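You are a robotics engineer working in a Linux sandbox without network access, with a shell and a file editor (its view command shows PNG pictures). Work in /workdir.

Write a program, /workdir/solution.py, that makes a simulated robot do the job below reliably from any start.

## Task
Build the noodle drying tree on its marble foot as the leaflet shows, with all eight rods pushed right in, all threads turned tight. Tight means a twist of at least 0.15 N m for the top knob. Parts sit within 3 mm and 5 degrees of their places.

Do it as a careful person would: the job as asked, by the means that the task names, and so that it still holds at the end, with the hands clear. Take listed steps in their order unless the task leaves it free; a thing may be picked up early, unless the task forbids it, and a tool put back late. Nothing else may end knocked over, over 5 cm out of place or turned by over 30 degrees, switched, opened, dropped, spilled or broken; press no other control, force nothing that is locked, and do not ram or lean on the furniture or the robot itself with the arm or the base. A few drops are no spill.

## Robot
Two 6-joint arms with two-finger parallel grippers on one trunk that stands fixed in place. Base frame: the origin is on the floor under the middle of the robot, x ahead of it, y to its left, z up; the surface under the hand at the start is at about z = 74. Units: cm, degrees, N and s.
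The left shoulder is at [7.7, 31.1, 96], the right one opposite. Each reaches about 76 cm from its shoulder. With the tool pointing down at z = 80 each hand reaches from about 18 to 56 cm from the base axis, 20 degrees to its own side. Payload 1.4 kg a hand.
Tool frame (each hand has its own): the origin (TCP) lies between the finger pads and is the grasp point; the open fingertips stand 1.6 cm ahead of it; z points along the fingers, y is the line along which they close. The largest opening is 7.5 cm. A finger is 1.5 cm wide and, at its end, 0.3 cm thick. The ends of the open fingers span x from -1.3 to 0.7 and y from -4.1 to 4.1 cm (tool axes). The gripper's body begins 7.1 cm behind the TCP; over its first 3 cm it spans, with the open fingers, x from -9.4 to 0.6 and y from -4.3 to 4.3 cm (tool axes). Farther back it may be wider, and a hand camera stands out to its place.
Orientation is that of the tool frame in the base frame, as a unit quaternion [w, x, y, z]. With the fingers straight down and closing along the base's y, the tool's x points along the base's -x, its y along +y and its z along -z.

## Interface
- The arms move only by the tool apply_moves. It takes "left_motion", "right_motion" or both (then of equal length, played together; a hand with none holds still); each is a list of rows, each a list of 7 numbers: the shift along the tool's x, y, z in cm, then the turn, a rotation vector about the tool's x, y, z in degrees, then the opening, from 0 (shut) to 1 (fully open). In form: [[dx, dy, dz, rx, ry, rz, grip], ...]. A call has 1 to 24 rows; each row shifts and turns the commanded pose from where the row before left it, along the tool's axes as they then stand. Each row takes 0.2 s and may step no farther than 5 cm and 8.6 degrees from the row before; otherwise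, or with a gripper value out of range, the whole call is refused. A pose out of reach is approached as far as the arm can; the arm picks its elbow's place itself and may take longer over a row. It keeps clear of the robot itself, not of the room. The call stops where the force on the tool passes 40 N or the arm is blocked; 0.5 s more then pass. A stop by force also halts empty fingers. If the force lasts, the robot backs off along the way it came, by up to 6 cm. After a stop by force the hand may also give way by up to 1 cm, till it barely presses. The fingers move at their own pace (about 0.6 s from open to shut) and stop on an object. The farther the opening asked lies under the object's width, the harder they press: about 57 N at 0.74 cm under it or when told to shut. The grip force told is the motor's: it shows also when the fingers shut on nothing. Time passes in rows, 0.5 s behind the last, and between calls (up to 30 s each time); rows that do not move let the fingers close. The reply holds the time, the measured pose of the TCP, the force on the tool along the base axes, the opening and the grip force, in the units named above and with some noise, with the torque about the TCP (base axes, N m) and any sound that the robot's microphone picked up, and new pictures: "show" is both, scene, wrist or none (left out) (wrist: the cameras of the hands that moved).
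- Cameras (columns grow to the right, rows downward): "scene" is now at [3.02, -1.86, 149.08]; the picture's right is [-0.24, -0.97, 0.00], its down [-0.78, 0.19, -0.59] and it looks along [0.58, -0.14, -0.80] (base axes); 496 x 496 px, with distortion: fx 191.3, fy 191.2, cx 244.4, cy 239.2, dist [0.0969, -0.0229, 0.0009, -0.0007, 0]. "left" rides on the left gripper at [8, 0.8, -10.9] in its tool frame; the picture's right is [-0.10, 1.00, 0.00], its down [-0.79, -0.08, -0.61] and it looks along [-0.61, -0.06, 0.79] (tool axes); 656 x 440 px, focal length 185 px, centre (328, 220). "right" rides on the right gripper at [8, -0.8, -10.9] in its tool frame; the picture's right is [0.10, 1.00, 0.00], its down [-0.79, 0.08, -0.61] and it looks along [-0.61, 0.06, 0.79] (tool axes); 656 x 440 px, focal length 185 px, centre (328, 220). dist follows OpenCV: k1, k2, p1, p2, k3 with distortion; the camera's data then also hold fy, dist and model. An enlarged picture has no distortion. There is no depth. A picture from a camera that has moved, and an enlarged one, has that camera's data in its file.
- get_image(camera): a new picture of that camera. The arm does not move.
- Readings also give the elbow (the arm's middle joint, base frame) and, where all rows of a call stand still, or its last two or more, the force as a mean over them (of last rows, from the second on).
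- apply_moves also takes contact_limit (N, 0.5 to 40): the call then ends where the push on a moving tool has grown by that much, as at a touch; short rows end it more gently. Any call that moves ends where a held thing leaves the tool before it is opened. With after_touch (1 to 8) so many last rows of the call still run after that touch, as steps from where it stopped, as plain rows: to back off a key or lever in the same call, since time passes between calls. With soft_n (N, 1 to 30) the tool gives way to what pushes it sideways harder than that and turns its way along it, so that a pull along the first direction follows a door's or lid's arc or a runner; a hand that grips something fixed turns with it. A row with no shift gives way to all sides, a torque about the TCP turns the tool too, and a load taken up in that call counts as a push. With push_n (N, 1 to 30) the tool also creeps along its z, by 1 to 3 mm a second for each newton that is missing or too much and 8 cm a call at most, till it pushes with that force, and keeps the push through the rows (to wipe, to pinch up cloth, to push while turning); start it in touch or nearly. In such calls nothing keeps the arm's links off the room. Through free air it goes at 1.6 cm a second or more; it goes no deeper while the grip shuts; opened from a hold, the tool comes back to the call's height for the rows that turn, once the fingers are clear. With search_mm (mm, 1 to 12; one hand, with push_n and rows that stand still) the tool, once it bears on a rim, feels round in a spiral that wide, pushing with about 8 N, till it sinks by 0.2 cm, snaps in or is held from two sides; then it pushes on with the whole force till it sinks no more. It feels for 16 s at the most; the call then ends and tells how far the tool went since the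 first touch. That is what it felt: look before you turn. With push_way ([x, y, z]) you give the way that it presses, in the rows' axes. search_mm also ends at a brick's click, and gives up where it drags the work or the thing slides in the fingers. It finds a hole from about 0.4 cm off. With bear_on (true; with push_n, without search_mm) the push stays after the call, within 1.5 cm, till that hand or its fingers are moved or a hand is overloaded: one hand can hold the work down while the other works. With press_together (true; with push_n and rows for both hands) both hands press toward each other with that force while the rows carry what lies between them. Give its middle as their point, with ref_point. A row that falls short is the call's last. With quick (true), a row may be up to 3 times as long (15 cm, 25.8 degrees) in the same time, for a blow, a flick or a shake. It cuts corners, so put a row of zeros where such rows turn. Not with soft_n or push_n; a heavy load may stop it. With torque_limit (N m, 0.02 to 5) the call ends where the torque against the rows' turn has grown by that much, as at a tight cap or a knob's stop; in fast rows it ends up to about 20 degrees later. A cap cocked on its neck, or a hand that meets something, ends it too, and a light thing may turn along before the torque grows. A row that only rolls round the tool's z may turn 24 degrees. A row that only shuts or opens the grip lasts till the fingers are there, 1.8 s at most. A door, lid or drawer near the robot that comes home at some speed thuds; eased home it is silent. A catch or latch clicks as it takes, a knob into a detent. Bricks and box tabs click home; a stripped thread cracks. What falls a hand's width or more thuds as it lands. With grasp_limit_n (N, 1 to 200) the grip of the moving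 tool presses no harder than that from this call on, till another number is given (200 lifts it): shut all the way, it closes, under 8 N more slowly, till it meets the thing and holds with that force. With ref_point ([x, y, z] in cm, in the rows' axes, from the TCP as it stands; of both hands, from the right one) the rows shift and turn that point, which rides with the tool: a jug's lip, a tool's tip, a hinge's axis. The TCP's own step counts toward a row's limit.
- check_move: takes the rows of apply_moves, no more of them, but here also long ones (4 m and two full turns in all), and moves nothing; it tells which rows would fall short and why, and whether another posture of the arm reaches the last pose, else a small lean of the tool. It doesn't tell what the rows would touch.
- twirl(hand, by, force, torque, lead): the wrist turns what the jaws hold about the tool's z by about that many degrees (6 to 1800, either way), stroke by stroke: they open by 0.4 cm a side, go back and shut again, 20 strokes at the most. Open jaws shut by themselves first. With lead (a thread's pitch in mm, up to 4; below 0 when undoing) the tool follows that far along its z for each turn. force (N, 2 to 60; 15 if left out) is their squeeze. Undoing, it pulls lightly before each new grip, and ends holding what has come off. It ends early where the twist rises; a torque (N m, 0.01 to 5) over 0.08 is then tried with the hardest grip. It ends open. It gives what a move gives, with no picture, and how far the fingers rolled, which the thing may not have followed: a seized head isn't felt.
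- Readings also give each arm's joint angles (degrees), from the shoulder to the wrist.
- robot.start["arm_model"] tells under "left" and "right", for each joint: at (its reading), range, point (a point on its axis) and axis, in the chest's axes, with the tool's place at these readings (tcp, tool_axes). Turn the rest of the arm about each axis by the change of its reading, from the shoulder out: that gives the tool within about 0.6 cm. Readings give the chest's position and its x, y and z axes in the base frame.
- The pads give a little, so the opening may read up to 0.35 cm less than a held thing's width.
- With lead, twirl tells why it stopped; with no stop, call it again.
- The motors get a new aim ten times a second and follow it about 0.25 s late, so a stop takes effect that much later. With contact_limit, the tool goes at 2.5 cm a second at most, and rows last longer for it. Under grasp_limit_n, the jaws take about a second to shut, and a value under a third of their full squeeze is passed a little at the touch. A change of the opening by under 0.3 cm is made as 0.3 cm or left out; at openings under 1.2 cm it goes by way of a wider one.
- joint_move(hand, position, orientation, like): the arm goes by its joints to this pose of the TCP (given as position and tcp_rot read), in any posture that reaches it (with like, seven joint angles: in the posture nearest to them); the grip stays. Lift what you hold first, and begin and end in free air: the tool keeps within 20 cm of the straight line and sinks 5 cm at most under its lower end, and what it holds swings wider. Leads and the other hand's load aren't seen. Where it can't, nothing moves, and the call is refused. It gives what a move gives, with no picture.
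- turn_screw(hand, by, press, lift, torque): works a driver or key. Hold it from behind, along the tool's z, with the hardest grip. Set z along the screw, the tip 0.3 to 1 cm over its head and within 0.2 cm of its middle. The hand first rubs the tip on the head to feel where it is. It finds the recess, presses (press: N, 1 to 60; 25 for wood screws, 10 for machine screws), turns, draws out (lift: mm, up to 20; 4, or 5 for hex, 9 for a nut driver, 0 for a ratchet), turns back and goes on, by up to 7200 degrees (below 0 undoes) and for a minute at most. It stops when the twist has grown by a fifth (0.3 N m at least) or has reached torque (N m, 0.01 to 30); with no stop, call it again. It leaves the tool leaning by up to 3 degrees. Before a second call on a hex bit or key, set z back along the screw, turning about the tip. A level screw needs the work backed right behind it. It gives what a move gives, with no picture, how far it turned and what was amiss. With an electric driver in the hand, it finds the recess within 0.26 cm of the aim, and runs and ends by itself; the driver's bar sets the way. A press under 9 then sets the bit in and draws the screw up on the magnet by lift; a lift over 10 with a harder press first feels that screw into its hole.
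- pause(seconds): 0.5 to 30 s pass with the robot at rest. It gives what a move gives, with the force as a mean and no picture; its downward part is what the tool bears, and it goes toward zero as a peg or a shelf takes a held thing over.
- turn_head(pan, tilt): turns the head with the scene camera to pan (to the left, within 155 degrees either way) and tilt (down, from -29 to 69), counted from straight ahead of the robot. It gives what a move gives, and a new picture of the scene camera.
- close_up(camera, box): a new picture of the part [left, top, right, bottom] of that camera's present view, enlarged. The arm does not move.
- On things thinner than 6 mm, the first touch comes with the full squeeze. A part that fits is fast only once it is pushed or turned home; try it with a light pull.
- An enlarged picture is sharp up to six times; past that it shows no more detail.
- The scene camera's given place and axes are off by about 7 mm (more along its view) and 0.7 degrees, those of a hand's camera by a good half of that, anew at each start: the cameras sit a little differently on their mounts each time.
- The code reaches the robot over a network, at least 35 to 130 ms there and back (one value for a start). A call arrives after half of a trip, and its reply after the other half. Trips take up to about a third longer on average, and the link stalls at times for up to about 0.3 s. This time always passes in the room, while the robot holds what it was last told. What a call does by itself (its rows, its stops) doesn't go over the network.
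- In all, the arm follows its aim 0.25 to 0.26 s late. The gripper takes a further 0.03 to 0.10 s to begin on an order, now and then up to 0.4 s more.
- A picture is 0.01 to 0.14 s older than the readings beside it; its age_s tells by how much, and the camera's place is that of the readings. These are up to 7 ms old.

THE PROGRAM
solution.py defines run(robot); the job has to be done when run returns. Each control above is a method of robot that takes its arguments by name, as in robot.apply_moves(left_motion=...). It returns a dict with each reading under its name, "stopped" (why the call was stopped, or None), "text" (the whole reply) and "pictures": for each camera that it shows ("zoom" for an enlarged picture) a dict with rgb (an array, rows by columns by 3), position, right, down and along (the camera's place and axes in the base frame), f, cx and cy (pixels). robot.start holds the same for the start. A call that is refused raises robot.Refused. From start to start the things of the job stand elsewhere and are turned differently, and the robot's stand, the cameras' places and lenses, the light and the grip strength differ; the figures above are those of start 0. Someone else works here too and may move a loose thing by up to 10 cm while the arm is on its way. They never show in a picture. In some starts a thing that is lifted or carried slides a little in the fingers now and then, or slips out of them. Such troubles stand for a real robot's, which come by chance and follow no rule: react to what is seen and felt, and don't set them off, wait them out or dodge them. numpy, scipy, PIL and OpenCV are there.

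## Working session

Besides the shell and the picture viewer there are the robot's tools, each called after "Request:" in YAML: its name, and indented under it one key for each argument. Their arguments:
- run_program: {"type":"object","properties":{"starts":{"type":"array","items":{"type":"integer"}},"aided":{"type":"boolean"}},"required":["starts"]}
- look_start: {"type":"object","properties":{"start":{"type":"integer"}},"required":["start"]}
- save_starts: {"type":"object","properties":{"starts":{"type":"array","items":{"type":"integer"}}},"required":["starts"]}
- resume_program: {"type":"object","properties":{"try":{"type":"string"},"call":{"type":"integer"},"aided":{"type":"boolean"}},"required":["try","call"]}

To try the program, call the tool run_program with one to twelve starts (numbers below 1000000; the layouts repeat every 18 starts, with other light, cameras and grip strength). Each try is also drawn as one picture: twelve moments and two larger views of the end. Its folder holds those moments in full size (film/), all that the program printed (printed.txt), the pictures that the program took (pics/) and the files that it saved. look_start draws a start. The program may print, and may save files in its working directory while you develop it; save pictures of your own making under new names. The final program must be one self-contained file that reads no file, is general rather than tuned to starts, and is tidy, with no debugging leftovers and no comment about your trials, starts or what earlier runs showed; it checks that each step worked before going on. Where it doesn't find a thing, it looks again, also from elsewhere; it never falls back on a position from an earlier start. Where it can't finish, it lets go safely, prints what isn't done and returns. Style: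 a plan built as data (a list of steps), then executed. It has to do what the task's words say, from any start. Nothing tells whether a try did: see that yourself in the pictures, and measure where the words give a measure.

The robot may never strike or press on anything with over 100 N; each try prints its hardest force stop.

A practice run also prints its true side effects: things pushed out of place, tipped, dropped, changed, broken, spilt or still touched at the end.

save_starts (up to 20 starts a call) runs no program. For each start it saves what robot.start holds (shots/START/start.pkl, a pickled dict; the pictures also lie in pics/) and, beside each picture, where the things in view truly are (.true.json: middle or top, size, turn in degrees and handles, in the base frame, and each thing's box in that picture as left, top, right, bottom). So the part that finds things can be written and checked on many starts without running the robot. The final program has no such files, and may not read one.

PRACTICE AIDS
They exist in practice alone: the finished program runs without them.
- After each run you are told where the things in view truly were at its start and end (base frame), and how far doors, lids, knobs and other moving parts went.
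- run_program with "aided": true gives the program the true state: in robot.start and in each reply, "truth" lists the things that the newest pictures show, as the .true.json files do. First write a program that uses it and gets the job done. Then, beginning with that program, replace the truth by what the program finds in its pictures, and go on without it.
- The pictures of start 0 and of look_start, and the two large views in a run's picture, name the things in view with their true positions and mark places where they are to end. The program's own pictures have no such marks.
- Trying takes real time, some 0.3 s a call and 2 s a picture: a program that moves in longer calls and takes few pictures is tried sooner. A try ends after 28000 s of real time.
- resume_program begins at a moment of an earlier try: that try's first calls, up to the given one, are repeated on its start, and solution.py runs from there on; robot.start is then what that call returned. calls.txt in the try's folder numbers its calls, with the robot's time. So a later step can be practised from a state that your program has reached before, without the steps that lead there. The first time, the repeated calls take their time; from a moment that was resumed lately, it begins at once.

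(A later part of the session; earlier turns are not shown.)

```bash
cd /workdir && cat src/j_hold.py src/k_skills.py
```

```text
# ---------------------------------------------------------------- ways to hold a part

@dataclass(frozen=True)
class Holding:
    """How a kind of part may be held: lean from its axis, height on it, depth short of the TCP."""
    width: float
    leans: tuple
    heights: tuple
    depths: tuple
    turns: int = 4
    length: float = 0.0    # given where either end may be up
    skews: tuple = (0,)    # degrees by which the fingers may be askew of its faces as they shut
    ends: tuple = ()       # further heights, good enough only for moving it about

    @functools.cache
    def twins(self, flips=True):
        """The moves that leave the part looking the same."""
        twins = [turn(Z, 360 * k / self.turns) for k in range(self.turns)]
        if self.length and flips:
            twins += [S @ shift(z=self.length) @ turn(Y, 180) for S in twins]
        return twins


UPRIGHT_LEANS = (35, 25, 15, 45, 55, 65, 80, 95, 110, 125, 0, -15, -30, -45, -60, -75, -90, -110)
LONG_LEANS = (65, 58, 75, 85, 95, 105, 120, -60, -80, -100, -120)
SKEWS = (0, -7, 7, -13, 13)
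HUB_HOLDING = Holding(6.0, (35, 25, 15, 45, 55, 70, 90, 0, -15, -30), (1.7,), (0.2, 0.6, 1.0), length=HUB_HEIGHT)
HOLDING = {
    'stick': Holding(1.0, LONG_LEANS, (8, 7, 9.5, 11), (0.7, 1.0, 1.3), skews=SKEWS, ends=(1.4, 3, 5, 12.8)),
    'post': Holding(2.4, LONG_LEANS, (9, 8, 10.5, 12, 13.5), (0.7, 1.0, 1.3), skews=SKEWS, ends=(4, 6)),
    'dark hub': HUB_HOLDING, 'red hub': HUB_HOLDING,
    'spacer': Holding(2.6, UPRIGHT_LEANS[:-2], (2.0,), (0.2, 0.6, 1.0), length=SPACER_HEIGHT),
    'knob': Holding(3.25, UPRIGHT_LEANS, (2.1,), (0.0, 0.4, 0.8), turns=24),
    'rod': Holding(1.0, (75, 60, 90, 105, 118, 130, -75, -60, -95), (7.5, 6, 9.5, 5), (0.7, 1.25),
                   turns=24, length=ROD_LENGTH, ends=(1.2, 3)),
}
HOVER, RETREAT = 5.0, 3.5


def above(T, distance):
    """A tool pose drawn away from the table, halfway between straight up and straight back."""
    return pose(distance * unit(Z - T[:3, 2])) @ T


def drawn_back(T, seat):
    """A tool pose drawn back from a part in its seat, but never toward what bears the part."""
    way, axis = -T[:3, 2], seat[:3, 2]
    return pose(RETREAT * unit(way - min(0, way @ axis) * axis)) @ T


def gap_for(name):
    return min(OPEN, HOLDING[kind_of(name)].width + 1.6)


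@functools.cache
def grasps_of(kind, anyhow):
    """Tool poses in a part's frame, each with a cost; the first of each list is liked best.

    With anyhow, those are given too that are good enough only for moving the part about.
    """
    holding, grasps = HOLDING[kind], []
    palm = gripper_shape(OPEN).solids[-2:] + CAMERA_SOLIDS
    proper = list(itertools.product(holding.leans, holding.heights, holding.depths))
    makeshift = itertools.product(range(-150, 151, 15), holding.heights + holding.ends, (*holding.depths[-1:], 1.45))
    for lean, height, depth in dict.fromkeys([*proper, *makeshift] if anyhow else proper):
        cost = min(abs(lean - holding.leans[0]) / 60, 0.9) + abs(height - holding.heights[0]) / 8
        cost += (lean, height, depth) not in proper
        grasp = shift(z=height) @ aimed((0, 0, 0), 0, lean) @ shift(z=-depth)
        if min(solid.distance(apply(inv(grasp), part_points(kind))).min() for solid in palm) > 0.3:
            grasps.append((cost + abs(depth - holding.depths[0]) / 2, grasp))
    return grasps


class Reach:
    """What the ways of handling one part cost one arm, with the other arm out of the way."""

    def __init__(self, cell, arm, name, moved=None):
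        self.arm, self.name, self.holding = arm, name, HOLDING[kind_of(name)]
        self.body = Body(arm.hand, gap_for(name), at_work=True)
        self.room = cell.room(moved={name: None, **(moved or {})})
        self.eye = mount(arm.hand)[:3, 3]
        self.tried = [grasp for hand, grasp in cell.tried.get(name, ()) if hand == arm.hand]

    def cheapest(self, choices, limit=np.inf):
        """Of (cost, tool poses, label) choices, the one that costs least, as (cost, label)."""
        priced = []
        for cost, poses, label in choices:
            spare = self.arm.spare(poses[0])
            spare = min(spare, *map(self.arm.spare, poses[1:])) if spare > 2 else spare
            if spare > 2:
                priced.append((cost + 2.5 * np.exp(-(spare - 2) / 7), poses, label))
        best = (limit, None)
        for cost, poses, label in sorted(priced, key=lambda c: c[0]):
            if cost < best[0]:
                clearance = self.body.clearances([joints_for(self.arm.hand, T) for T in poses], self.room).min()
                cost += 2.5 * np.exp(-(clearance - 0.5) / 0.7) if clearance > 0.5 else np.inf
                best = (cost, label) if cost < best[0] else best
        return best if best[1] is not None else (np.inf, None)

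    def taking(self, place, grasp, limit=np.inf):
        """The best twin and skew for taking the part at a place, or setting it down there, with a grasp."""
        ways = itertools.product(self.holding.twins(), self.holding.skews)
        poses = [(place @ S @ turn(Z, skew) @ grasp, S, skew) for S, skew in ways]
        choices = [(2 * abs(T[2, 1]) + abs(skew) / 20 + 3 * self.is_blind(T), [T, above(T, HOVER)], (S, skew))
                   for T, S, skew in poses if T[2, 2] < 0.1 and abs(T[2, 1]) < 0.45]
        return self.cheapest(choices, limit)

    def is_blind(self, T):
        """Whether the robot's plate comes between the hand's camera and the grasp point on the way to T."""
        eye = apply(T, self.eye) + 2 * Z
        return eye[0] < PLATE.solids[0].high[0] and PLATE.solids[0].hides(T[None, :3, 3] - Z, eye, 0.5)[0]

    def fitting(self, seat, stroke, grasp):
        """The best twin for fitting the part so held into its seat, and for drawing the hand back."""
        lift = pose((stroke + 2.5) * seat[:3, 2])
        poses = [(seat @ S @ grasp, S) for S in self.holding.twins(flips=False)]
        return self.cheapest([(0.0, [lift @ T, T, drawn_back(T, seat)], S) for T, S in poses])

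    def grasps(self, price, anyhow=False):
        """The grasps for which a price is finite, with that added to their cost; those tried before cost more."""
        priced = [(cost + price(grasp)[0] + 0.8 * sum(angle(grasp[:3, 2], old[:3, 2]) < 8 for old in self.tried), grasp)
                  for cost, grasp in grasps_of(kind_of(self.name), anyhow)]
        return sorted((g for g in priced if np.isfinite(g[0])), key=lambda g: g[0])

    def choose(self, place, grasps):
        """Of some priced grasps, the one that best suits a place as well."""
        best = Choice(np.inf)
        for cost, grasp in grasps:
            taking, way = self.taking(place, grasp, best.cost - cost) if cost < best.cost else (np.inf, None)
            if way:
                best = Choice(cost + taking, self.arm, self.name, place @ way[0], way[1], grasp)
        return best


@dataclass(order=True)
class Choice:
    """An arm, the pose of a part on the table, and the skew and grasp with which it is held there."""
    cost: float
    arm: Arm = field(default=None, compare=False)
    name: str = field(default=None, compare=False)
    place: np.ndarray = field(default=None, compare=False)
    skew: float = field(default=0.0, compare=False)
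    grasp: np.ndarray = field(default=None, compare=False)


class Errand:
    """The grasps with which a kind of part can go into a seat, supposing that some things have moved."""

    def __init__(self, cell, name, seat, stroke, moved=None):
        self.cell, self.moved = cell, moved
        reaches = [Reach(cell, arm, name, moved) for arm in cell.arms.values()]
        self.grasps = {reach.arm: reach.grasps(functools.partial(reach.fitting, seat, stroke)) for reach in reaches}

    def choose(self, name, place):
        return min(Reach(self.cell, arm, name, self.moved).choose(place, grasps) for arm, grasps in self.grasps.items())


def resting_turns(kind):
    """The ways in which a kind of part may be set down."""
    upright = [] if kind in ('stick', 'post', 'rod') else [0] if kind == 'knob' else [0, 30, 60]
    lying = [] if 'hub' in kind else range(0, 180 if HOLDING[kind].length else 360, 30)
    tilt = 81.5 if kind == 'knob' else 90
    return [rot(Z * way) for way in upright] + [rot(Z * way) @ rot(Y * tilt) for way in lying]


def free_places(cell, name, near):
    """Poses in which a part may be set down, well clear of all else; its rests and those near a point come first."""
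    kind, room = kind_of(name), cell.room(moved={name: None})
    shape, things, kept = SHAPES[kind], KDTree(room.points[:, :2]), []
    board, rests = RESTS.get(kind, (None, ()))
    if rests and cell.knows(board):
        others = KDTree(cell.room(moved={name: None, board: None}).points)
        places = sorted((cell.belief[board] @ rest for rest in rests), key=lambda T: norm(T[:3, 3] - near))
        yield from (T for T in places if others.query(apply(T, part_points(kind)))[0].min() > 1.6)

    def is_free(T):
        points = apply(T, part_points(kind))
        for top, halves in room.slabs:
            beside = (np.abs(apply(inv(top), points)[:, :2]) - halves).max(axis=1)
            if beside.min() < 1.5 and (beside.max() > -1.5 or min(halves) < 9):
                return False
        return cell.table.distance(points).max() < -6.5 and things.query(points[:, :2])[0].min() > 3.5

    for spot_at in sorted(grid(np.arange(24, 57, 2.0), np.arange(-50, 51, 2.0), [TABLE]), key=lambda p: norm(p - near)):
        if all(norm(spot_at - other) > 6 for other in kept):
            places = list(filter(is_free, (pose(spot_at, R) @ pose(-shape.middle) for R in resting_turns(kind))))
            kept += [spot_at] * bool(places)
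            yield from (shift(z=-room.drop(apply(T, shape.corners()))) @ T for T in places)
# ---------------------------------------------------------------- taking parts and setting them down

def rename_axes(belief, name, T):
    """Describe a symmetric part by T, another of its equal frames."""
    slot, before = belief.slots[name], belief.values[name]
    belief.values[name] = before @ inv(belief[name]) @ T
    change = np.eye(len(belief.cov))
    change[slot, slot] = lever(belief.values[name][:3, 3] - before[:3, 3])
    belief.cov = change @ belief.cov @ change.T


def close_on(arm, name, squeeze=200):
    """Shut the fingers, and make sure that they hold the part."""
    arm.set_gap(0, grasp_limit_n=squeeze)
    width = HOLDING[kind_of(name)].width
    if not width - 0.5 < arm.gap < width + 0.25:
        arm.set_gap(gap_for(name))
        arm.glide(arm.tool @ shift(z=-RETREAT))
        text = f'the fingers missed the {name}'
        raise Trouble(text) if arm.belief.parents[name] else Lost(name, text)


def grip_part(arm, name):
    """Shut the fingers on a part; the pads centre it and square it to themselves."""
    close_on(arm, name)
    belief, arm.held = arm.belief, name
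    belief.attach(name, arm.hand)
    belief.loosen(name, doubt((0.08, 0.3, 0.08), (3, 1, 3), arm.tool))
    grip = arm.grip
    along_part = -grip[:3, 3] @ grip[:3, 2]
    axis = grip[:3, 2] * (1, 0, 1)
    side = grip[:3, 0] if HOLDING[kind_of(name)].turns > 4 else np.cross(Y, axis) * np.sign(grip[1, 1])
    squared = frame(apply(grip, (0, 0, along_part)) * (1, 0, 1), axis, side) @ shift(z=-along_part)
    carry = lever(arm.tool[:3, 3] - belief[name][:3, 3])
    information = carry.T @ firmness((np.inf, 0.02, np.inf), (0.3, np.inf, 0.3), arm.tool) @ carry
    belief.relate(name, arm.hand, arm.tool @ squared, information)


def take(cell, choice):
    """Pick a part up in the chosen way."""
    belief, arm, name, grasp = cell.belief, choice.arm, choice.name, turn(Z, choice.skew) @ choice.grasp
    cell.tried.setdefault(name, []).append((arm.hand, grasp))
    rename_axes(belief, name, choice.place)
    rest(cell.other(arm))
    arm.opening = gap_for(name) / OPEN
    for go, height in ((arm.travel, HOVER), (arm.glide, 2.0)):
        go(above(belief[name] @ grasp, height))
        if not cell.look(arm.camera, name, least=0.5) and cell.in_sight(arm.camera, name, 0.4):
            belief.loosen(name, lying_doubt(kind_of(name), belief[name], 0.7, 0.2, 1.5, 4))
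            if not cell.look(arm.camera, name, least=0.6):
                raise Lost(name, f'the {name} is not where it was')
    arm.settle(above(belief[name] @ grasp, 2.0), within=0.15)
    arm.glide(belief[name] @ grasp, step=1.0)
    grip_part(arm, name)
    belief.loosen(name, doubt(0, (0, 0, 0.6 * choice.skew), belief[name]))
    arm.glide(above(arm.tool, HOVER))


def set_down(cell, choice):
    """Put the held part on the table in the chosen way."""
    arm, place = choice.arm, choice.place @ turn(Z, choice.skew)
    rest(cell.other(arm))
    arm.travel(above(place @ inv(arm.grip), HOVER))
    arm.glide(shift(z=0.6) @ place @ inv(arm.grip))
    arm.glide(shift(z=-0.15) @ place @ inv(arm.grip), step=0.15)
    name = arm.release(None)
    arm.set_gap(gap_for(name))
    arm.glide(above(arm.tool, HOVER))
    cell.unsure.add(name)


def put_away(cell, arm):
    """Set the held part down where that is easy; the longer the search, the less is asked."""
    reach, best = Reach(cell, arm, arm.held), Choice(np.inf)
    for k, place in enumerate(free_places(cell, arm.held, arm.tool[:3, 3])):
        best = min(best, reach.choose(place, [(0, inv(arm.grip))]))
        if best.cost < k / 20:
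            break
    if best.arm is None:
        raise Trouble(f'there is no place to set the {arm.held} down')
    set_down(cell, best)


def relay(cell, name, price):
    """Move a part to a free place for which a price is low; tell whether there was a way to."""
    reaches = [Reach(cell, arm, name) for arm in cell.arms.values()]
    here, best = cell.belief[name], (np.inf, None)
    grasps = [reach.grasps(functools.partial(reach.taking, here), anyhow=True)[:60] for reach in reaches]
    for k, place in enumerate(free_places(cell, name, here[:3, 3]) if any(grasps) else ()):
        first = min(reach.choose(place, some) for reach, some in zip(reaches, grasps))
        if first.cost < best[0]:
            best = min(best, (first.cost + price(place), first), key=lambda b: b[0])
        if best[0] < 3 + k / 20:
            break
    if first := best[1]:
        take(cell, Reach(cell, first.arm, name).choose(here, [(0, first.grasp)]))
        set_down(cell, first)
    return bool(first)


def rearrange(cell, name, errand):
    """Lay a part so that it suits an errand; if it is hemmed in, move the nearest other part away first."""
    own = KDTree(apply(cell.belief[name], part_points(kind_of(name))))

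    def distance(other, place):
        return own.query(apply(place, part_points(kind_of(other))))[0].min()

    if relay(cell, name, lambda place: errand.choose(name, place).cost):
        return
    others = [other for other in PARTS + RODS if other != name and cell.knows(other) and not cell.belief.parents[other]]
    for gap, other in sorted((distance(other, cell.belief[other]), other) for other in others):
        if gap < 10:
            find(cell, other)
            if relay(cell, other, lambda place: 0 if distance(other, place) > 12 else np.inf):
                return
    raise Missing(f'the {name} lies where it cannot be taken')


def loose_parts(cell, kind):
    """The parts of a kind that may be taken next, made sure of; one that has strayed comes first."""
    names = [name for name in PARTS + RODS if kind_of(name) == kind and not cell.belief.parents.get(name)]
    for name in names:
        if cell.knows(name) and name in cell.unsure and inspect(cell, name):
            return [name]
    if not any(map(cell.knows, names)):
        find(cell, names[0])
    return list(filter(cell.knows, names))


def way_to_take(cell, kind, seat, stroke, moved=None):
    """Choose a part and a grasp that will serve to fit it, laying things out anew where there is none."""
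    for arm in cell.arms.values():
        if arm.held:
            put_away(cell, arm)
    for _ in range(4):
        names = loose_parts(cell, kind)
        errand = Errand(cell, names[0], seat(), stroke, moved)
        choices = [errand.choose(name, cell.belief[name]) for name in names]
        if min(choices).arm:
            return min(choices, key=lambda c: c.cost - 0.02 * norm(c.place[:3, 3] - arm_base('right')) if c.arm else np.inf)
        rearrange(cell, names[0], errand)
    raise Missing(f'the {kind} could not be taken so that it fits')
```

```bash
cd /workdir && cat dev/e_dbg.py; ls runs/044_start88 | head -30; tail -n 70 runs/044_start88/dbg.txt | cut -c1-260
```

```text
import pickle,traceback,time,os,builtins
np.set_printoptions(precision=2,suppress=True,linewidth=200)
_n=[0];BASE=[0]
def CN(cell): return BASE[0]+len(getattr(cell.robot,'log',[0]))-1
def _dots(im,view,sh,T,c):
    for u in view.project(apply(T,view.visible(sh,T)[0])):
        cv2.circle(im,tuple(np.round(u*16).astype(int).tolist()),12,c,-1,cv2.LINE_AA,4)
def _shot(self,view):
    if not hasattr(view,'saved'):
        view.saved=1;SHOTS.append(dict(call=getattr(view,'call',None),cam=view.name,camera=view.camera,poses={n:self.belief[n] for n in self.things+list(SIDE)},gaps={h:a.gap for h,a in self.arms.items()}))
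def _note(self,view,name,fit,prior):
    _n[0]+=1
    im=view.rgb.copy();sh=shape_of(name)
    _dots(im,view,sh,prior,(255,0,255));_dots(im,view,sh,fit.pose,(0,255,255))
    cv2.putText(im,f'{_n[0]} {name} {fit.support:.2f} c{CN(self)}',(5,20),0,.6,(255,255,0),2)
    if view.size[0]<700: cv2.imwrite(f'fit_{_n[0]:03d}.jpg',im[...,::-1],[1,85])
    _shot(self,view)
    LOG(f'  fit{_n[0]} c{CN(self)} {view.name[:5]} {name} sup {fit.support:.2f} n {fit.count} d',offset(fit.pose,prior))
def _note_search(self,plan,sharp,name,mark,T):
    _n[0]+=1;view=sharp or plan;im=view.rgb.copy();_shot(self,view)
    if T is not None: _dots(im,view,shape_of(name),T,(0,255,255))
    cv2.putText(im,f'{_n[0]} SEARCH {name} {mark:.2f} c{CN(self)}',(5,20),0,.6,(255,255,0),2)
    if sharp or CN(self)>40 or name=='spacer': cv2.imwrite(f'fit_{_n[0]:03d}.jpg',im[...,::-1],[1,85])
    LOG(f' search{_n[0]} c{CN(self)} {view.name[:5]} {name} mark {mark:.2f}',*(() if T is None else (apply(T,shape_of(name).middle),'tilt',round(angle(T[:3,2],Z)))))
SHOTS=[]
Cell.note=_note;Cell.note_search=_note_search
_log=open('dbg.txt','w')
def LOG(*a): builtins.print(*a,file=_log,flush=True)
def print(*a):
    import sys
    if sys.exc_info()[1] is not None and not isinstance(sys.exc_info()[1],Trouble): traceback.print_exc(file=_log)
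    LOG('>>',*a);builtins.print(*a)
def extra(r): return [l for l in r['text'].split('\n') if not l.startswith(('left_','right_','time','chest','head','left joints','right joints'))]
_call=Cell.call
def _logged(self,control,**kw):
    r=_call(self,control,**kw);self.last=r if 'time' in r else getattr(self,'last',None)
    if control not in('close_up','get_image','turn_head','pause') and (extra(r) or r['stopped']): LOG(f'  ! c{CN(self)}',r['stopped'],extra(r))
    return r
Cell.call=_logged
_zoom=Cell.zoom
def _z(self,*a):
    v=_zoom(self,*a);v.call=CN(self);return v
Cell.zoom=_z
def show(arm,tag,*more):
    r=arm.cell.last
    LOG(f'c{CN(arm.cell)} t{r["time"]:.0f} cpu{time.process_time():.0f}',tag,arm.hand,'p',arm.tool[:3,3],'F',arm.force,'gap',arm.gap,*more)
def checkpoint(c,tag):
    st=dict(call=CN(c),belief=vars(c.belief),arms={h:{k:v for k,v in vars(a).items() if k not in('cell','belief')} for h,a in c.arms.items()},
        cell={k:v for k,v in vars(c).items() if k not in('robot','belief','arms','last','table')},table=c.table.points if c.table else None)
    pickle.dump(st,open(f'ck_{CN(c)}.pkl','wb'));LOG('== checkpoint',tag,'call',CN(c))
def restore(robot,path):
    st=pickle.load(open(path,'rb'));c=Cell.__new__(Cell);vars(c).update(st['cell']);c.robot=robot;c.table=Convex(st['table'])
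    c.belief=Belief();vars(c.belief).update(st['belief']);c.arms={h:Arm(c,h) for h in SIDE}
    for h,a in c.arms.items(): vars(a).update(st['arms'][h])
    if not hasattr(c,'gains'): c.gains={k:c.white_balance(k) if 0 else 1.0 for k in c.lenses}
    BASE[0]=st['call'];c.last=robot.start;return c
def miss(f): return offset(inv(f.seat)@f.belief[f.name],np.eye(4))
def _after(owner,name,g):
    old=owner[name] if isinstance(owner,dict) else getattr(owner,name)
    def new(*a,**k):
        r=old(*a,**k);g(r,*a,**k);return r
    owner.__setitem__(name,new) if isinstance(owner,dict) else setattr(owner,name,new)
def _before(owner,name,g):
    old=owner[name] if isinstance(owner,dict) else getattr(owner,name)
    def new(*a,**k):
        g(*a,**k);return old(*a,**k)
    owner.__setitem__(name,new) if isinstance(owner,dict) else setattr(owner,name,new)
_G=globals()
_after(Fitting,'push',lambda r,f,p,force:show(f.arm,f' push {force:.1f} n{len(p)}',miss(f)))
_after(Fitting,'line_up',lambda r,f:show(f.arm,'lined',miss(f),'doubt',np.sqrt(np.diag(f.belief.doubt(f.name,f.step.base)))))
_after(Fitting,'check',lambda r,f,*a:show(f.arm,'CHECK '+f.name,miss(f),'doubt',np.sqrt(np.diag(f.belief.doubt(f.name,f.step.base)))[:3]))
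_after(Screwing,'twist',lambda r,f:LOG(f'   tw c{CN(f.cell)} {r:.2f} at {f.stroke_angle():.0f} grip',f.cell.last[f.arm.hand+'_finger_force'],'knob in tool',(inv(f.arm.tool)@f.seat@shift(z=2.1+f._h))[:3,3]))
_before(Screwing,'stroke',lambda f,h,*a:setattr(f,'_h',max(h,0)))
_after(Screwing,'stroke',lambda r,f,h,angles,sq,en:LOG(f'stroke c{CN(f.cell)} h {h:.2f} {angles[0]:.0f}..{f.stroke_angle():.0f}/{angles[-1]:.0f} sq {sq} twist {r:.2f}'))
_before(_G,'take',lambda c,ch:LOG(f'TAKE c{CN(c)} cpu{time.process_time():.0f}',ch.name,ch.arm.hand,f'cost {ch.cost:.2f}',ch.grasp[:3,3],'skew',ch.skew,'lean',round(angle(ch.grasp[:3,2],-Z)*np.sign(ch.grasp[0,2]))))
_after(_G,'take',lambda r,c,ch:show(ch.arm,'taken',offset(ch.arm.grip,inv(ch.grasp))))
_before(_G,'set_down',lambda c,ch:LOG('SET DOWN',ch.name,ch.place[:3,3],ch.place[:3,2],ch.skew))
_before(Fitting,'run',lambda f:f.name or checkpoint(f.cell,f.step.part+' '+str([k for k,s in enumerate(f.step.seats) if s is f.place])))
_after(Rechecking,'amiss',lambda r,f,p:LOG('REVIEW',f.name,f.step.base,round(heading(f.seat[:3,2])),f.seen,miss(f),'doubt',np.sqrt(np.diag(f.belief.doubt(f.name,f.step.base)))[:3],r))
_after(Rechecking,'measure_with',lambda r,f,a:LOG('  rv',a.hand,f.name,f'{f.height():.2f}',f'cos {abs(unit(apply(f.seat,7*Z)-f.belief[a.camera][:3,3])@f.seat[:3,2]):.2f}'))
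_before(Review,'carry_out',lambda s,c:checkpoint(c,'review'))
_after(Fitting,'push_again',lambda r,f:LOG('PUSHED AGAIN',f.name,f.arm.hand))
def go_on(cell,first,last=9):
    try:
        for step in PLAN[first:last]: step.carry_out(cell);print('Done:',step.text)
    except Trouble as t: print('Stopped',t)
    stand_clear(cell)
_run=run
def main(robot): _run(robot)
def run(robot):
    robot=Rec(robot)
    try: main(robot)
    except Exception: traceback.print_exc(file=_log);_log.flush();builtins.print('CRASH')
    robot.save();pickle.dump(SHOTS,open('shots.pkl','wb'))
calls.txt
ck_128.pkl
ck_161.pkl
ck_190.pkl
ck_221.pkl
ck_64.pkl
ck_95.pkl
dbg.txt
film
film.png
fit_027.jpg
fit_028.jpg
fit_029.jpg
fit_030.jpg
fit_031.jpg
fit_032.jpg
fit_033.jpg
fit_034.jpg
fit_035.jpg
fit_036.jpg
fit_037.jpg
fit_038.jpg
fit_039.jpg
fit_040.jpg
fit_041.jpg
fit_042.jpg
fit_043.jpg
fit_044.jpg
fit_045.jpg
fit_046.jpg
c214 t380 cpu160  push 1.0 n4 right p [38.22 -7.92 98.64] F [-1.  -0.2  2.5] gap 5.95 [-0.05 -0.14 -0.01 -0.18  0.67  0.13]
c215 t381 cpu160  push 4.0 n4 right p [38.18 -7.9  98.57] F [-0.1  0.6  6.3] gap 5.95 [ 0.01 -0.12 -0.08 -0.06  0.36  0.21]
c216 t382 cpu160  push 7.0 n4 right p [38.13 -7.93 98.47] F [-0.6 -0.7 10.1] gap 5.95 [ 0.05 -0.06 -0.18  0.18  0.17  0.03]
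  fit144 c220 right post sup 0.72 n 83 d [-0.01 -0.01  0.01 -0.3   0.05 -0.11]
  fit145 c220 right red hub sup 0.95 n 166 d [ 0.02 -0.07  0.01 -0.86 -0.17  0.29]
  fit146 c221 left  post sup 0.82 n 11 d [ 0.01  0.   -0.    0.    0.09  0.  ]
  fit147 c221 left  red hub sup 0.90 n 295 d [ 0.03  0.02 -0.06  0.47  0.15  0.06]
c221 t385 cpu161 CHECK red hub right p [ 36.76  -7.24 101.83] F [ 0.3 -0.7 -1. ] gap 7.49 [-0.04  0.03 -0.04  0.05 -0.01  0.28] doubt [0.02 0.02 0.03]
>> Done: slide the red hub onto the post.
== checkpoint knob [0] call 221
TAKE c221 cpu162 knob right cost 0.82 [-0.46  0.    2.76] skew 0 lean 35
  fit148 c225 right knob sup 0.81 n 240 d [-0.14 -0.24  0.05  0.18  0.16 -9.36]
  fit149 c227 right knob sup 0.89 n 225 d [ 0.05 -0.05 -0.01  0.34  0.06 -0.61]
c230 t408 cpu164 taken right p [ 28.3  -36.3   82.67] F [-0.1 -0.7 -0.5] gap 3.22 [ 0.12 -0.   -0.06  0.05  0.2   0.06]
  ! c231 stopped in row 4 (right hand): the held thing left the tool; the commanded pose is now the measured one ['stopped in row 4 (right hand): the held thing left the tool; the commanded pose is now the measured one']
>> Trouble: the knob slipped out of the fingers.
 search150 c247 scene knob mark 0.78 [ 37.66 -38.64  76.63] tilt 86
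  fit151 c247 scene knob sup 0.69 n 239 d [ 0.01  0.    0.   -0.16 -0.04  0.07]
  fit152 c249 right post board sup 0.98 n 30 d [-0.03 -0.02 -0.   -0.06  0.06  0.13]
 search153 c249 right knob mark 0.62 [ 37.63 -39.66  76.39] tilt 93
  fit154 c249 right knob sup 0.53 n 224 d [ 0.02  0.01 -0.17  0.2  -0.01  0.07]
TAKE c249 cpu171 knob right cost 2.25 [-0.66  0.    2.56] skew 0 lean 55
  fit155 c251 right knob sup 0.15 n 169 d [ 0.12  0.25 -0.36  0.11 -0.03  0.05]
  fit156 c252 right knob sup 0.26 n 164 d [-0.5   1.41  0.61 -0.42 -0.06 -8.01]
>> Trouble: the knob is not where it was.
 search157 c267 scene knob mark 0.79 [ 37.66 -38.65  76.62] tilt 86
  fit158 c267 scene knob sup 0.68 n 241 d [ 0.02 -0.   -0.   -0.14 -0.04  0.34]
  fit159 c269 right post board sup 0.98 n 31 d [ 0.03 -0.03  0.01 -0.08 -0.03  0.15]
 search160 c269 right knob mark 0.49 [ 37.63 -39.71  76.76] tilt 93
  fit161 c271 right post board sup 0.99 n 48 d [-0.06  0.06 -0.06  0.15  0.11 -0.  ]
 search162 c271 right knob mark 0.69 [ 37.6  -38.38  76.69] tilt 104
  fit163 c271 right knob sup 0.41 n 221 d [-0.03  0.02  0.16 -2.09  0.63  0.1 ]
TAKE c271 cpu180 knob right cost 1.64 [-0.79  0.    2.24] skew 0 lean 80
  fit164 c273 right knob sup 0.24 n 229 d [-0.09  0.02 -0.02 -0.16  0.15 -0.1 ]
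  fit165 c274 right knob sup 0.24 n 226 d [-0.18 -1.07 -0.17  0.17  0.05  6.35]
>> Trouble: the knob is not where it was.
 search166 c289 scene knob mark 0.77 [ 37.68 -38.65  76.62] tilt 86
  fit167 c289 scene knob sup 0.69 n 238 d [ 0.01 -0.   -0.   -0.15 -0.04  0.02]
  fit168 c291 right post board sup 0.98 n 30 d [ 0.01 -0.01  0.   -0.02 -0.02  0.04]
 search169 c291 right knob mark 0.54 [ 37.63 -38.71  75.01] tilt 0
  fit170 c291 right knob sup 0.49 n 208 d [ 0.02  0.01 -0.11 -0.05 -0.04 -0.  ]
TAKE c291 cpu191 knob right cost 1.61 [0.   0.   3.55] skew 0 lean 0
  fit171 c293 right knob sup 0.20 n 207 d [-0.11  0.03  0.11  0.2   0.56 -0.09]
  fit172 c294 right knob sup 0.23 n 208 d [-0.02  0.44  1.21  1.05 -1.02  0.27]
>> Trouble: the knob is not where it was.
 search173 c309 scene knob mark 0.78 [ 37.66 -38.63  76.65] tilt 86
  fit174 c309 scene knob sup 0.70 n 238 d [ 0.01  0.    0.   -0.16 -0.04  0.07]
  fit175 c311 right post board sup 0.99 n 31 d [ 0.01 -0.01  0.   -0.03 -0.01  0.06]
 search176 c311 right knob mark 0.54 [ 37.68 -39.6   76.47] tilt 81
  fit177 c311 right knob sup 0.48 n 162 d [ 0.01  0.   -0.08 -0.43  0.11 -0.09]
TAKE c311 cpu199 knob right cost 2.17 [-0.57  0.    2.67] skew 0 lean 45
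  fit178 c313 right knob sup 0.10 n 211 d [-0.34 -0.05  0.7   0.23 -0.28 -0.24]
  fit179 c314 right knob sup 0.27 n 211 d [ -0.66   1.28   0.54   1.16  -3.36 -14.85]
>> Trouble: the knob is not where it was.
 search180 c329 scene knob mark 0.78 [ 37.68 -38.65  76.61] tilt 87
  fit181 c329 scene knob sup 0.70 n 240 d [ 0.01 -0.    0.   -0.17 -0.04  0.  ]
  fit182 c331 right post board sup 0.98 n 30 d [ 0.04 -0.03  0.01 -0.08 -0.04  0.17]
 search183 c331 right knob mark 0.48 [ 37.64 -39.67  76.34] tilt 94
  fit184 c333 right post board sup 0.99 n 48 d [-0.03  0.02 -0.02  0.05  0.07  0.01]
 search185 c333 right knob mark 0.69 [ 37.61 -38.33  76.72] tilt 103
  fit186 c333 right knob sup 0.41 n 221 d [-0.02 -0.02  0.12 -1.51  1.64  0.51]
TAKE c333 cpu208 knob right cost 2.04 [-0.8   0.    2.03] skew 0 lean 95
  fit187 c335 right knob sup 0.25 n 239 d [-0.02 -0.01 -0.1   0.4  -0.14  0.02]
  fit188 c336 right knob sup 0.27 n 242 d [-0.09  0.03 -0.13 -0.31  0.15 -2.45]
>> Trouble: the knob is not where it was.
>> Stopped: the knob is not where it was.
>> Not done: screw the knob on tight.
>> Not done: push four rods into the dark hub.
>> Not done: push four rods into the red hub.
>> Not done: make sure that all eight rods are right in.
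```

```bash
cd /workdir/runs/044_start88 && python3 ../../dev/mont.py /tmp/m.png 3 0 0.8 fit_153.jpg fit_155.jpg fit_162.jpg fit_164.jpg fit_185.jpg fit_187.jpg fit_148.jpg fit_149.jpg fit_188.jpg; cat /workdir/dev/mont.py
```

```text
import sys
from PIL import Image, ImageDraw
def mont(files,out,cols=2,rot=0,scale=1):
    ims=[Image.open(f).convert('RGB').rotate(rot,expand=True) for f in files]
    ims=[i.resize((int(i.width*scale),int(i.height*scale)),Image.LANCZOS) for i in ims]
    w=max(i.width for i in ims);h=max(i.height for i in ims)
    M=Image.new('RGB',(w*cols,h*((len(ims)+cols-1)//cols)))
    for k,i in enumerate(ims):
        ImageDraw.Draw(i).text((3,3),files[k].split('/')[-1],fill=(255,0,255))
        M.paste(i,(w*(k%cols),h*(k//cols)))
    M.save(out)
if __name__=='__main__':
    a=sys.argv
    mont(a[5:],a[1],int(a[2]),int(a[3]),float(a[4]))
```

View /tmp/m.png

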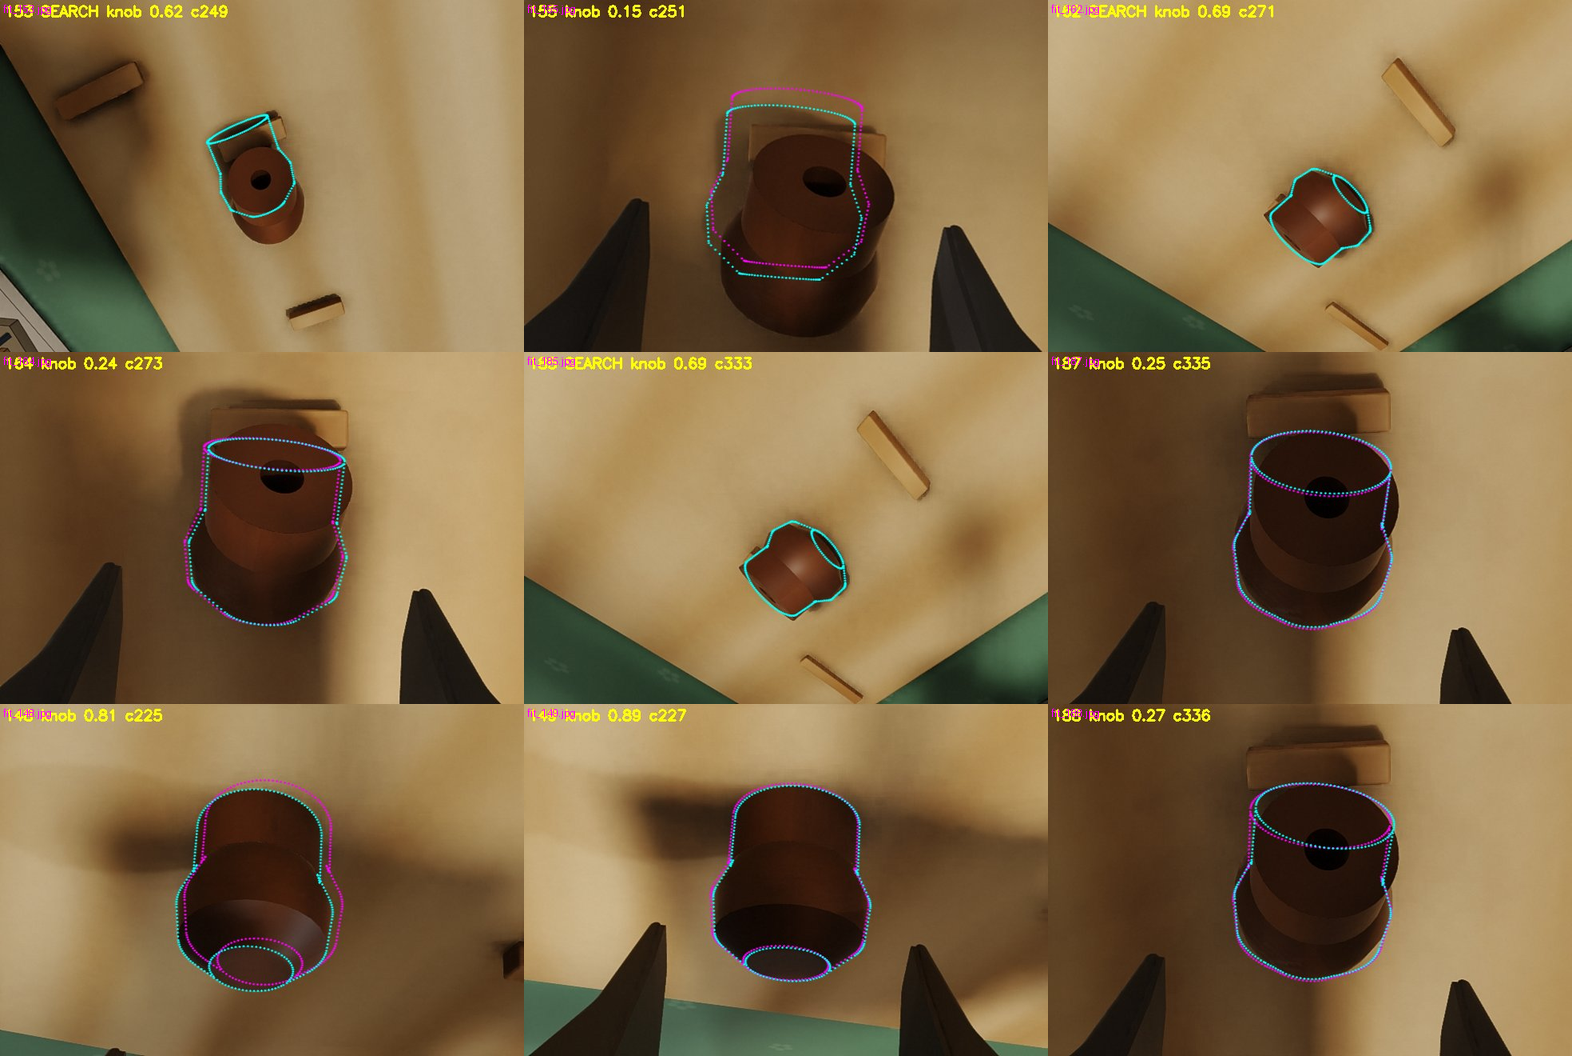

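```bash
cd /workdir && cat dev/hs.py; echo ------; cat /tmp/hue.py; echo ------; cat dev/cases.py; echo -----; cat dev/load.py; cat dev/sub.py
```

```text
"""offline: hand-camera searches again. usage: hs.py true|full|rival KINDS"""
exec(open('/workdir/dev/sur.py').read().split("if __name__")[0])
C=pickle.load(open('/workdir/dev/cases.pkl','rb'))
def setup(o,skip):
    s=o['shot'];v=View(dict(o['pic'],rgb=rd(o['file'])),s['camera'],o['cam'],o['gains'])
    P={n:T for n,T in s['poses'].items() if n not in SIDE and n not in skip}
    v.screens=[(shape_of(n),T,-.3 if 'board' in n else .08) for n,T in P.items()]+[(gripper_shape(round(s['gaps'][h],1)),s['poses'][h],.12 if h in o['cam'] else .4) for h in SIDE]+[(PLATE,np.eye(4),.2)]
    room=Room(np.vstack([TRUNK]+[apply(T,part_points(kind_of(n))) for n,T in P.items()]),[(T@top,h) for n,T in P.items() for top,h in shape_of(n).slabs])
    return v,P,room
def full(o,kind,mid,skip,guesses=(),radius=5):
    v,P,room=setup(o,skip);plan=view_from_above([v],mid[:2]-radius-4,mid[:2]+radius+4);plan.screens=v.screens
    for n,T in P.items(): cross_out(plan,n,T)
    return search(plan,kind,np.ones(plan.rgb.shape[:2],bool),room,v,guesses),v
def draw(v,kind,T,text,f):
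    im=v.rgb.copy()
    if T is not None:
        for u in v.project(apply(T,v.visible(SHAPES[kind],T)[0])): cv2.circle(im,tuple(np.round(u*16).astype(int).tolist()),10,(0,255,255),-1,cv2.LINE_AA,4)
    cv2.putText(im,text,(5,40),0,.7,(255,255,0),2);cv2.imwrite(f,im[...,::-1])
if __name__=='__main__':
    mode=sys.argv[1]
    for kind in sys.argv[2].replace('_',' ').split(','):
        R=[]
        for i,o in enumerate(C):
            if kind_of(o['name'])!=kind or o['T'] is None: continue
            mid=apply(o['T'],SHAPES[kind].middle);k=kind
            if mode=='true':
                v,P,room=setup(o,[o['name']]);_,m,T=sighting(v,kind,locate(v,SHAPES[kind],o['T'],lying_doubt(kind,o['T'],.5,.2,1,3)).pose)
            elif mode=='full': (m,T),v=full(o,kind,mid,[o['name']])
            else:
                k=sys.argv[3].replace('_',' ');(m,T),v=full(o,k,mid,[o['name']])
            R.append((round(m,2),i,None if T is None else round(norm(apply(T,SHAPES[k].middle)-mid),1),None if T is None else round(angle(T[:3,2],o['T'][:3,2]))));draw(v,k,T,f'{i} {o["run"][14:]} {m:.2f}',f'/tmp/hs/{mode}_{i}.jpg')
        R.sort(key=lambda r:r[0],reverse=mode=='rival');print(mode,kind,len(R),'median',np.median([r[0] for r in R]),*(f'{m:.2f}#{i}({d},{a})' for m,i,d,a in R[:10]),'| off:',*(f'{m:.2f}#{i}({d},{a})' for m,i,d,a in R[10:] if mode!='rival' and (d is None or d>.6 or a>8)),flush=True)
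------
"""hue and saturation of parts in the saved hand pictures"""
exec(open('/workdir/dev/sur.py').read().split("if __name__")[0])
import re,collections
out=[]
for d in sorted(glob.glob('/workdir/runs/0[34]*_start*')):
    if not os.path.exists(d+'/shots.pkl') or d.split('/')[-1][:3] not in('030','032','036','040','041','042','043'): continue
    log=pickle.load(open(d+'/log.pkl','rb'));start=log[0][2]
    for c,p in start['pictures'].items(): p['rgb']=rd(f'{d}/pics/000_{c}.png')
    class R: pass
    R.start=start;cell=Cell(R)
    files=sorted(glob.glob(d+'/pics/*_zoom.png'),key=lambda f:int(os.path.basename(f).split('_')[0]))
    calls=[k for k,(n,kw,r) in enumerate(log) if n=='close_up']
    if len(calls)!=len(files): print(d,len(calls),len(files));continue
    F=dict(zip(calls,files));S={s['call']:s for s in pickle.load(open(d+'/shots.pkl','rb'))}
    for l in open(d+'/dbg.txt'):
        m=re.match(r' search\d+ c(\d+) (left|right) +(.*) mark ([\d.]+)',l)
        if m: out.append(dict(run=d,call=int(m[1]),cam=m[2]+' camera',name=m[3],mark=float(m[4]),line=l.strip(),file=F[int(m[1])],pic=log[int(m[1])][2]['pictures']['zoom'],shot=S.get(int(m[1])),gains=cell.gains[m[2]+' camera']))
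pickle.dump(out,open('/workdir/dev/searches.pkl','wb'))
by=collections.defaultdict(list)
for o in out:
    if not o['run'].endswith(('start56','start59')): by[kind_of(o['name'])].append(o['mark'])
for k,v in by.items(): print(k,len(v),np.sort(v)[:16])
------
"""collect hand-camera searches as cases: true pose = accepted search result or the pose known next"""
exec(open('/workdir/dev/sur.py').read().split("if __name__")[0])
import re
S=pickle.load(open('/workdir/dev/searches.pkl','rb'));out=[]
for o in S:
    if o['shot'] is None: continue
    m=re.search(r'\[(.*)\] tilt (\d+)',o['line'])
    if not m: continue
    mid=np.array(m[1].split(),float);T=None
    if o['mark']>=.55:
        L=open(o['run']+'/dbg.txt').read().split('\n');k=[i for i,l in enumerate(L) if l.strip()==o['line']][0]
        shots=pickle.load(open(o['run']+'/shots.pkl','rb'))
        for s in shots:
            if s['call'] and s['call']>o['call'] and o['name'] in s['poses']:
                T=s['poses'][o['name']];break
        if T is not None and norm(apply(T,shape_of(o['name']).middle)-mid)>.8: T=None
    out.append(dict(o,mid=mid,tilt=int(m[2]),T=T))
pickle.dump(out,open('/workdir/dev/cases.pkl','wb'))
import collections
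print(collections.Counter((kind_of(o['name']),o['T'] is not None) for o in out))
-----
import glob,json,pickle,os
exec(open('/workdir/dev/head.py').read())
for _f in sorted(glob.glob('/workdir/src/*.py')):
    exec(compile(open(_f).read(),_f,'exec'))
from PIL import Image
np.set_printoptions(precision=3,suppress=True,linewidth=170)
def loadpic(path):
    d=json.load(open(path[:-4]+'.json')); d['rgb']=np.array(Image.open(path).convert('RGB')); return d
def rawcam(p):
    R=np.column_stack([p['right'],p['down'],p['along']]); u,_,v=np.linalg.svd(R); return pose(p['position'],u@v)
def loadview(path):
    p=loadpic(path); return View(p,rawcam(p))
def draw(view,items,scale=1):
    im=cv2.resize(view.rgb,None,fx=scale,fy=scale,interpolation=cv2.INTER_CUBIC)
    for k,(shape,T) in enumerate(items):
        pts,_=view.visible(shape,T)
        for u in view.project(apply(T,pts)):
            cv2.circle(im,tuple(np.round(((u+.5)*scale-.5)*16).astype(int).tolist()),14,[(0,255,255),(255,0,255),(255,255,0),(0,255,0)][k%4],-1,cv2.LINE_AA,4)
    return im
def sheet(ims,out='/tmp/a.png',cols=3,scale=1,flip=False):
    ims=[cv2.resize(i[::-1,::-1] if flip else i,None,fx=scale,fy=scale,interpolation=cv2.INTER_AREA) for i in ims]
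    h=max(i.shape[0] for i in ims);w=max(i.shape[1] for i in ims);cols=min(cols,len(ims))
    M=np.zeros((h*((len(ims)+cols-1)//cols),w*cols,3),np.uint8)
    for k,i in enumerate(ims): M[h*(k//cols):h*(k//cols)+i.shape[0],w*(k%cols):w*(k%cols)+i.shape[1]]=i
    Image.fromarray(M).save(out)
def loadrun(run):
    """list of (index,name,kw,reading,{cam:pic})"""
    log=pickle.load(open(f'{run}/log.pkl','rb'))
    files={}
    for f in sorted(glob.glob(f'{run}/pics/*.png')):
        files.setdefault(os.path.basename(f)[4:-4] if os.path.basename(f)[3]=='_' else os.path.basename(f)[5:-4],[]).append(f)
    for k in files: files[k].sort(key=lambda f:int(os.path.basename(f).split('_')[0]))
    out=[];last=None
    for i,(n,kw,d) in enumerate(log):
        if 'right_position' in d: last=d
        pics={c:files[c].pop(0) for c in d['pictures']}
        out.append((i,n,kw,last,pics))
    return out
def dimfit(make,dims,free,obs,iters=3,reach=3,verbose=True):
    """obs: list of [views,T]; fits dims[free] and every T"""
    dims=dict(dims)
    for it in range(iters):
        sh=make(**dims); data=[]
        for o in obs:
            o[1]=refine(o[0],sh,o[1],o[1],firmness(1,5),(reach,2,1.2)).pose
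            for v in o[0]:
                pts,tg=v.visible(sh,o[1]); px,nr=v.trace(o[1],pts,tg)
                if len(pts)==0: continue
                g,w=nearest_edges(v,px,nr,reach); data.append((o,v,px+nr*g[:,None],nr,w,pts))
        def res(sh):
            r=[]
            for o,v,m,nr,w,p0 in data:
                pts,tg=sh.outline(apply(inv(o[1]),v.camera[:3,3])); px,n2=v.trace(o[1],pts,tg)
                D=np.linalg.norm(p0[:,None]-pts[None],axis=2)+3*(1-np.abs(nr@n2.T)); j=D.argmin(1)
                r.append(((m-px[j])*n2[j]).sum(1)*np.sign((nr*n2[j]).sum(1)))
            return np.concatenate(r)
        r0=res(sh); Jd=np.array([(r0-res(make(**{**dims,k:dims[k]+.01})))/.01 for k in free]).T
        Jd[np.abs(Jd)>400]=0
        Jp=np.zeros((len(r0),6*len(obs)));a=0
        for o,v,m,nr,w,p0 in data:
            k=[x is o for x in obs].index(True); Jp[a:a+len(w),6*k:6*k+6]=v.rates(o[1],p0,nr); a+=len(w)
        J=np.hstack([Jd,Jp]);w=np.concatenate([d[4] for d in data]);x=np.zeros(J.shape[1])
        for _ in range(10):
            t=w/(1+((r0-J@x)/(reach*.4))**2)**2; H=J.T@(J*t[:,None])+np.eye(len(x))*1e-1; x=np.linalg.solve(H,J.T@(t*r0))
        for i,k in enumerate(free): dims[k]+=x[i]
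        for k,o in enumerate(obs): o[1]=nudged(o[1],x[len(free)+6*k:][:6])
        sd=np.sqrt(np.diag(np.linalg.inv(H)))
        if verbose and it==iters-1: print({k:(round(float(dims[k]),3),round(float(sd[i]),3)) for i,k in enumerate(free)},'rms',np.sqrt((t*(r0-J@x)**2).sum()/t.sum()).round(2))
    return dims
def shots(run):
    """call -> (view, shot)"""
    S=pickle.load(open(f'{run}/shots.pkl','rb'));log=pickle.load(open(f'{run}/log.pkl','rb'))
    files=sorted(glob.glob(f'{run}/pics/*_zoom.png'),key=lambda f:int(os.path.basename(f).split('_')[0]))
    calls=[i for i,(n,kw,d) in enumerate(log) if 'zoom' in d['pictures']]
    m=dict(zip(calls,files));out={}
    for s in S:
        if s['call'] in m:
            v=View(loadpic(m[s['call']]),s['camera'],s['cam'])
            v.screens=[(gripper_shape(round(s['gaps'][h],1)),s['poses'][h],.3) for h in SIDE]
            out[s['call']]=(v,s)
    return out
def sub(f,a,b):
    f='/workdir/src/'+f;s=open(f).read(); assert s.count(a)==1,(f,a,s.count(a)); open(f,'w').write(s.replace(a,b))
```

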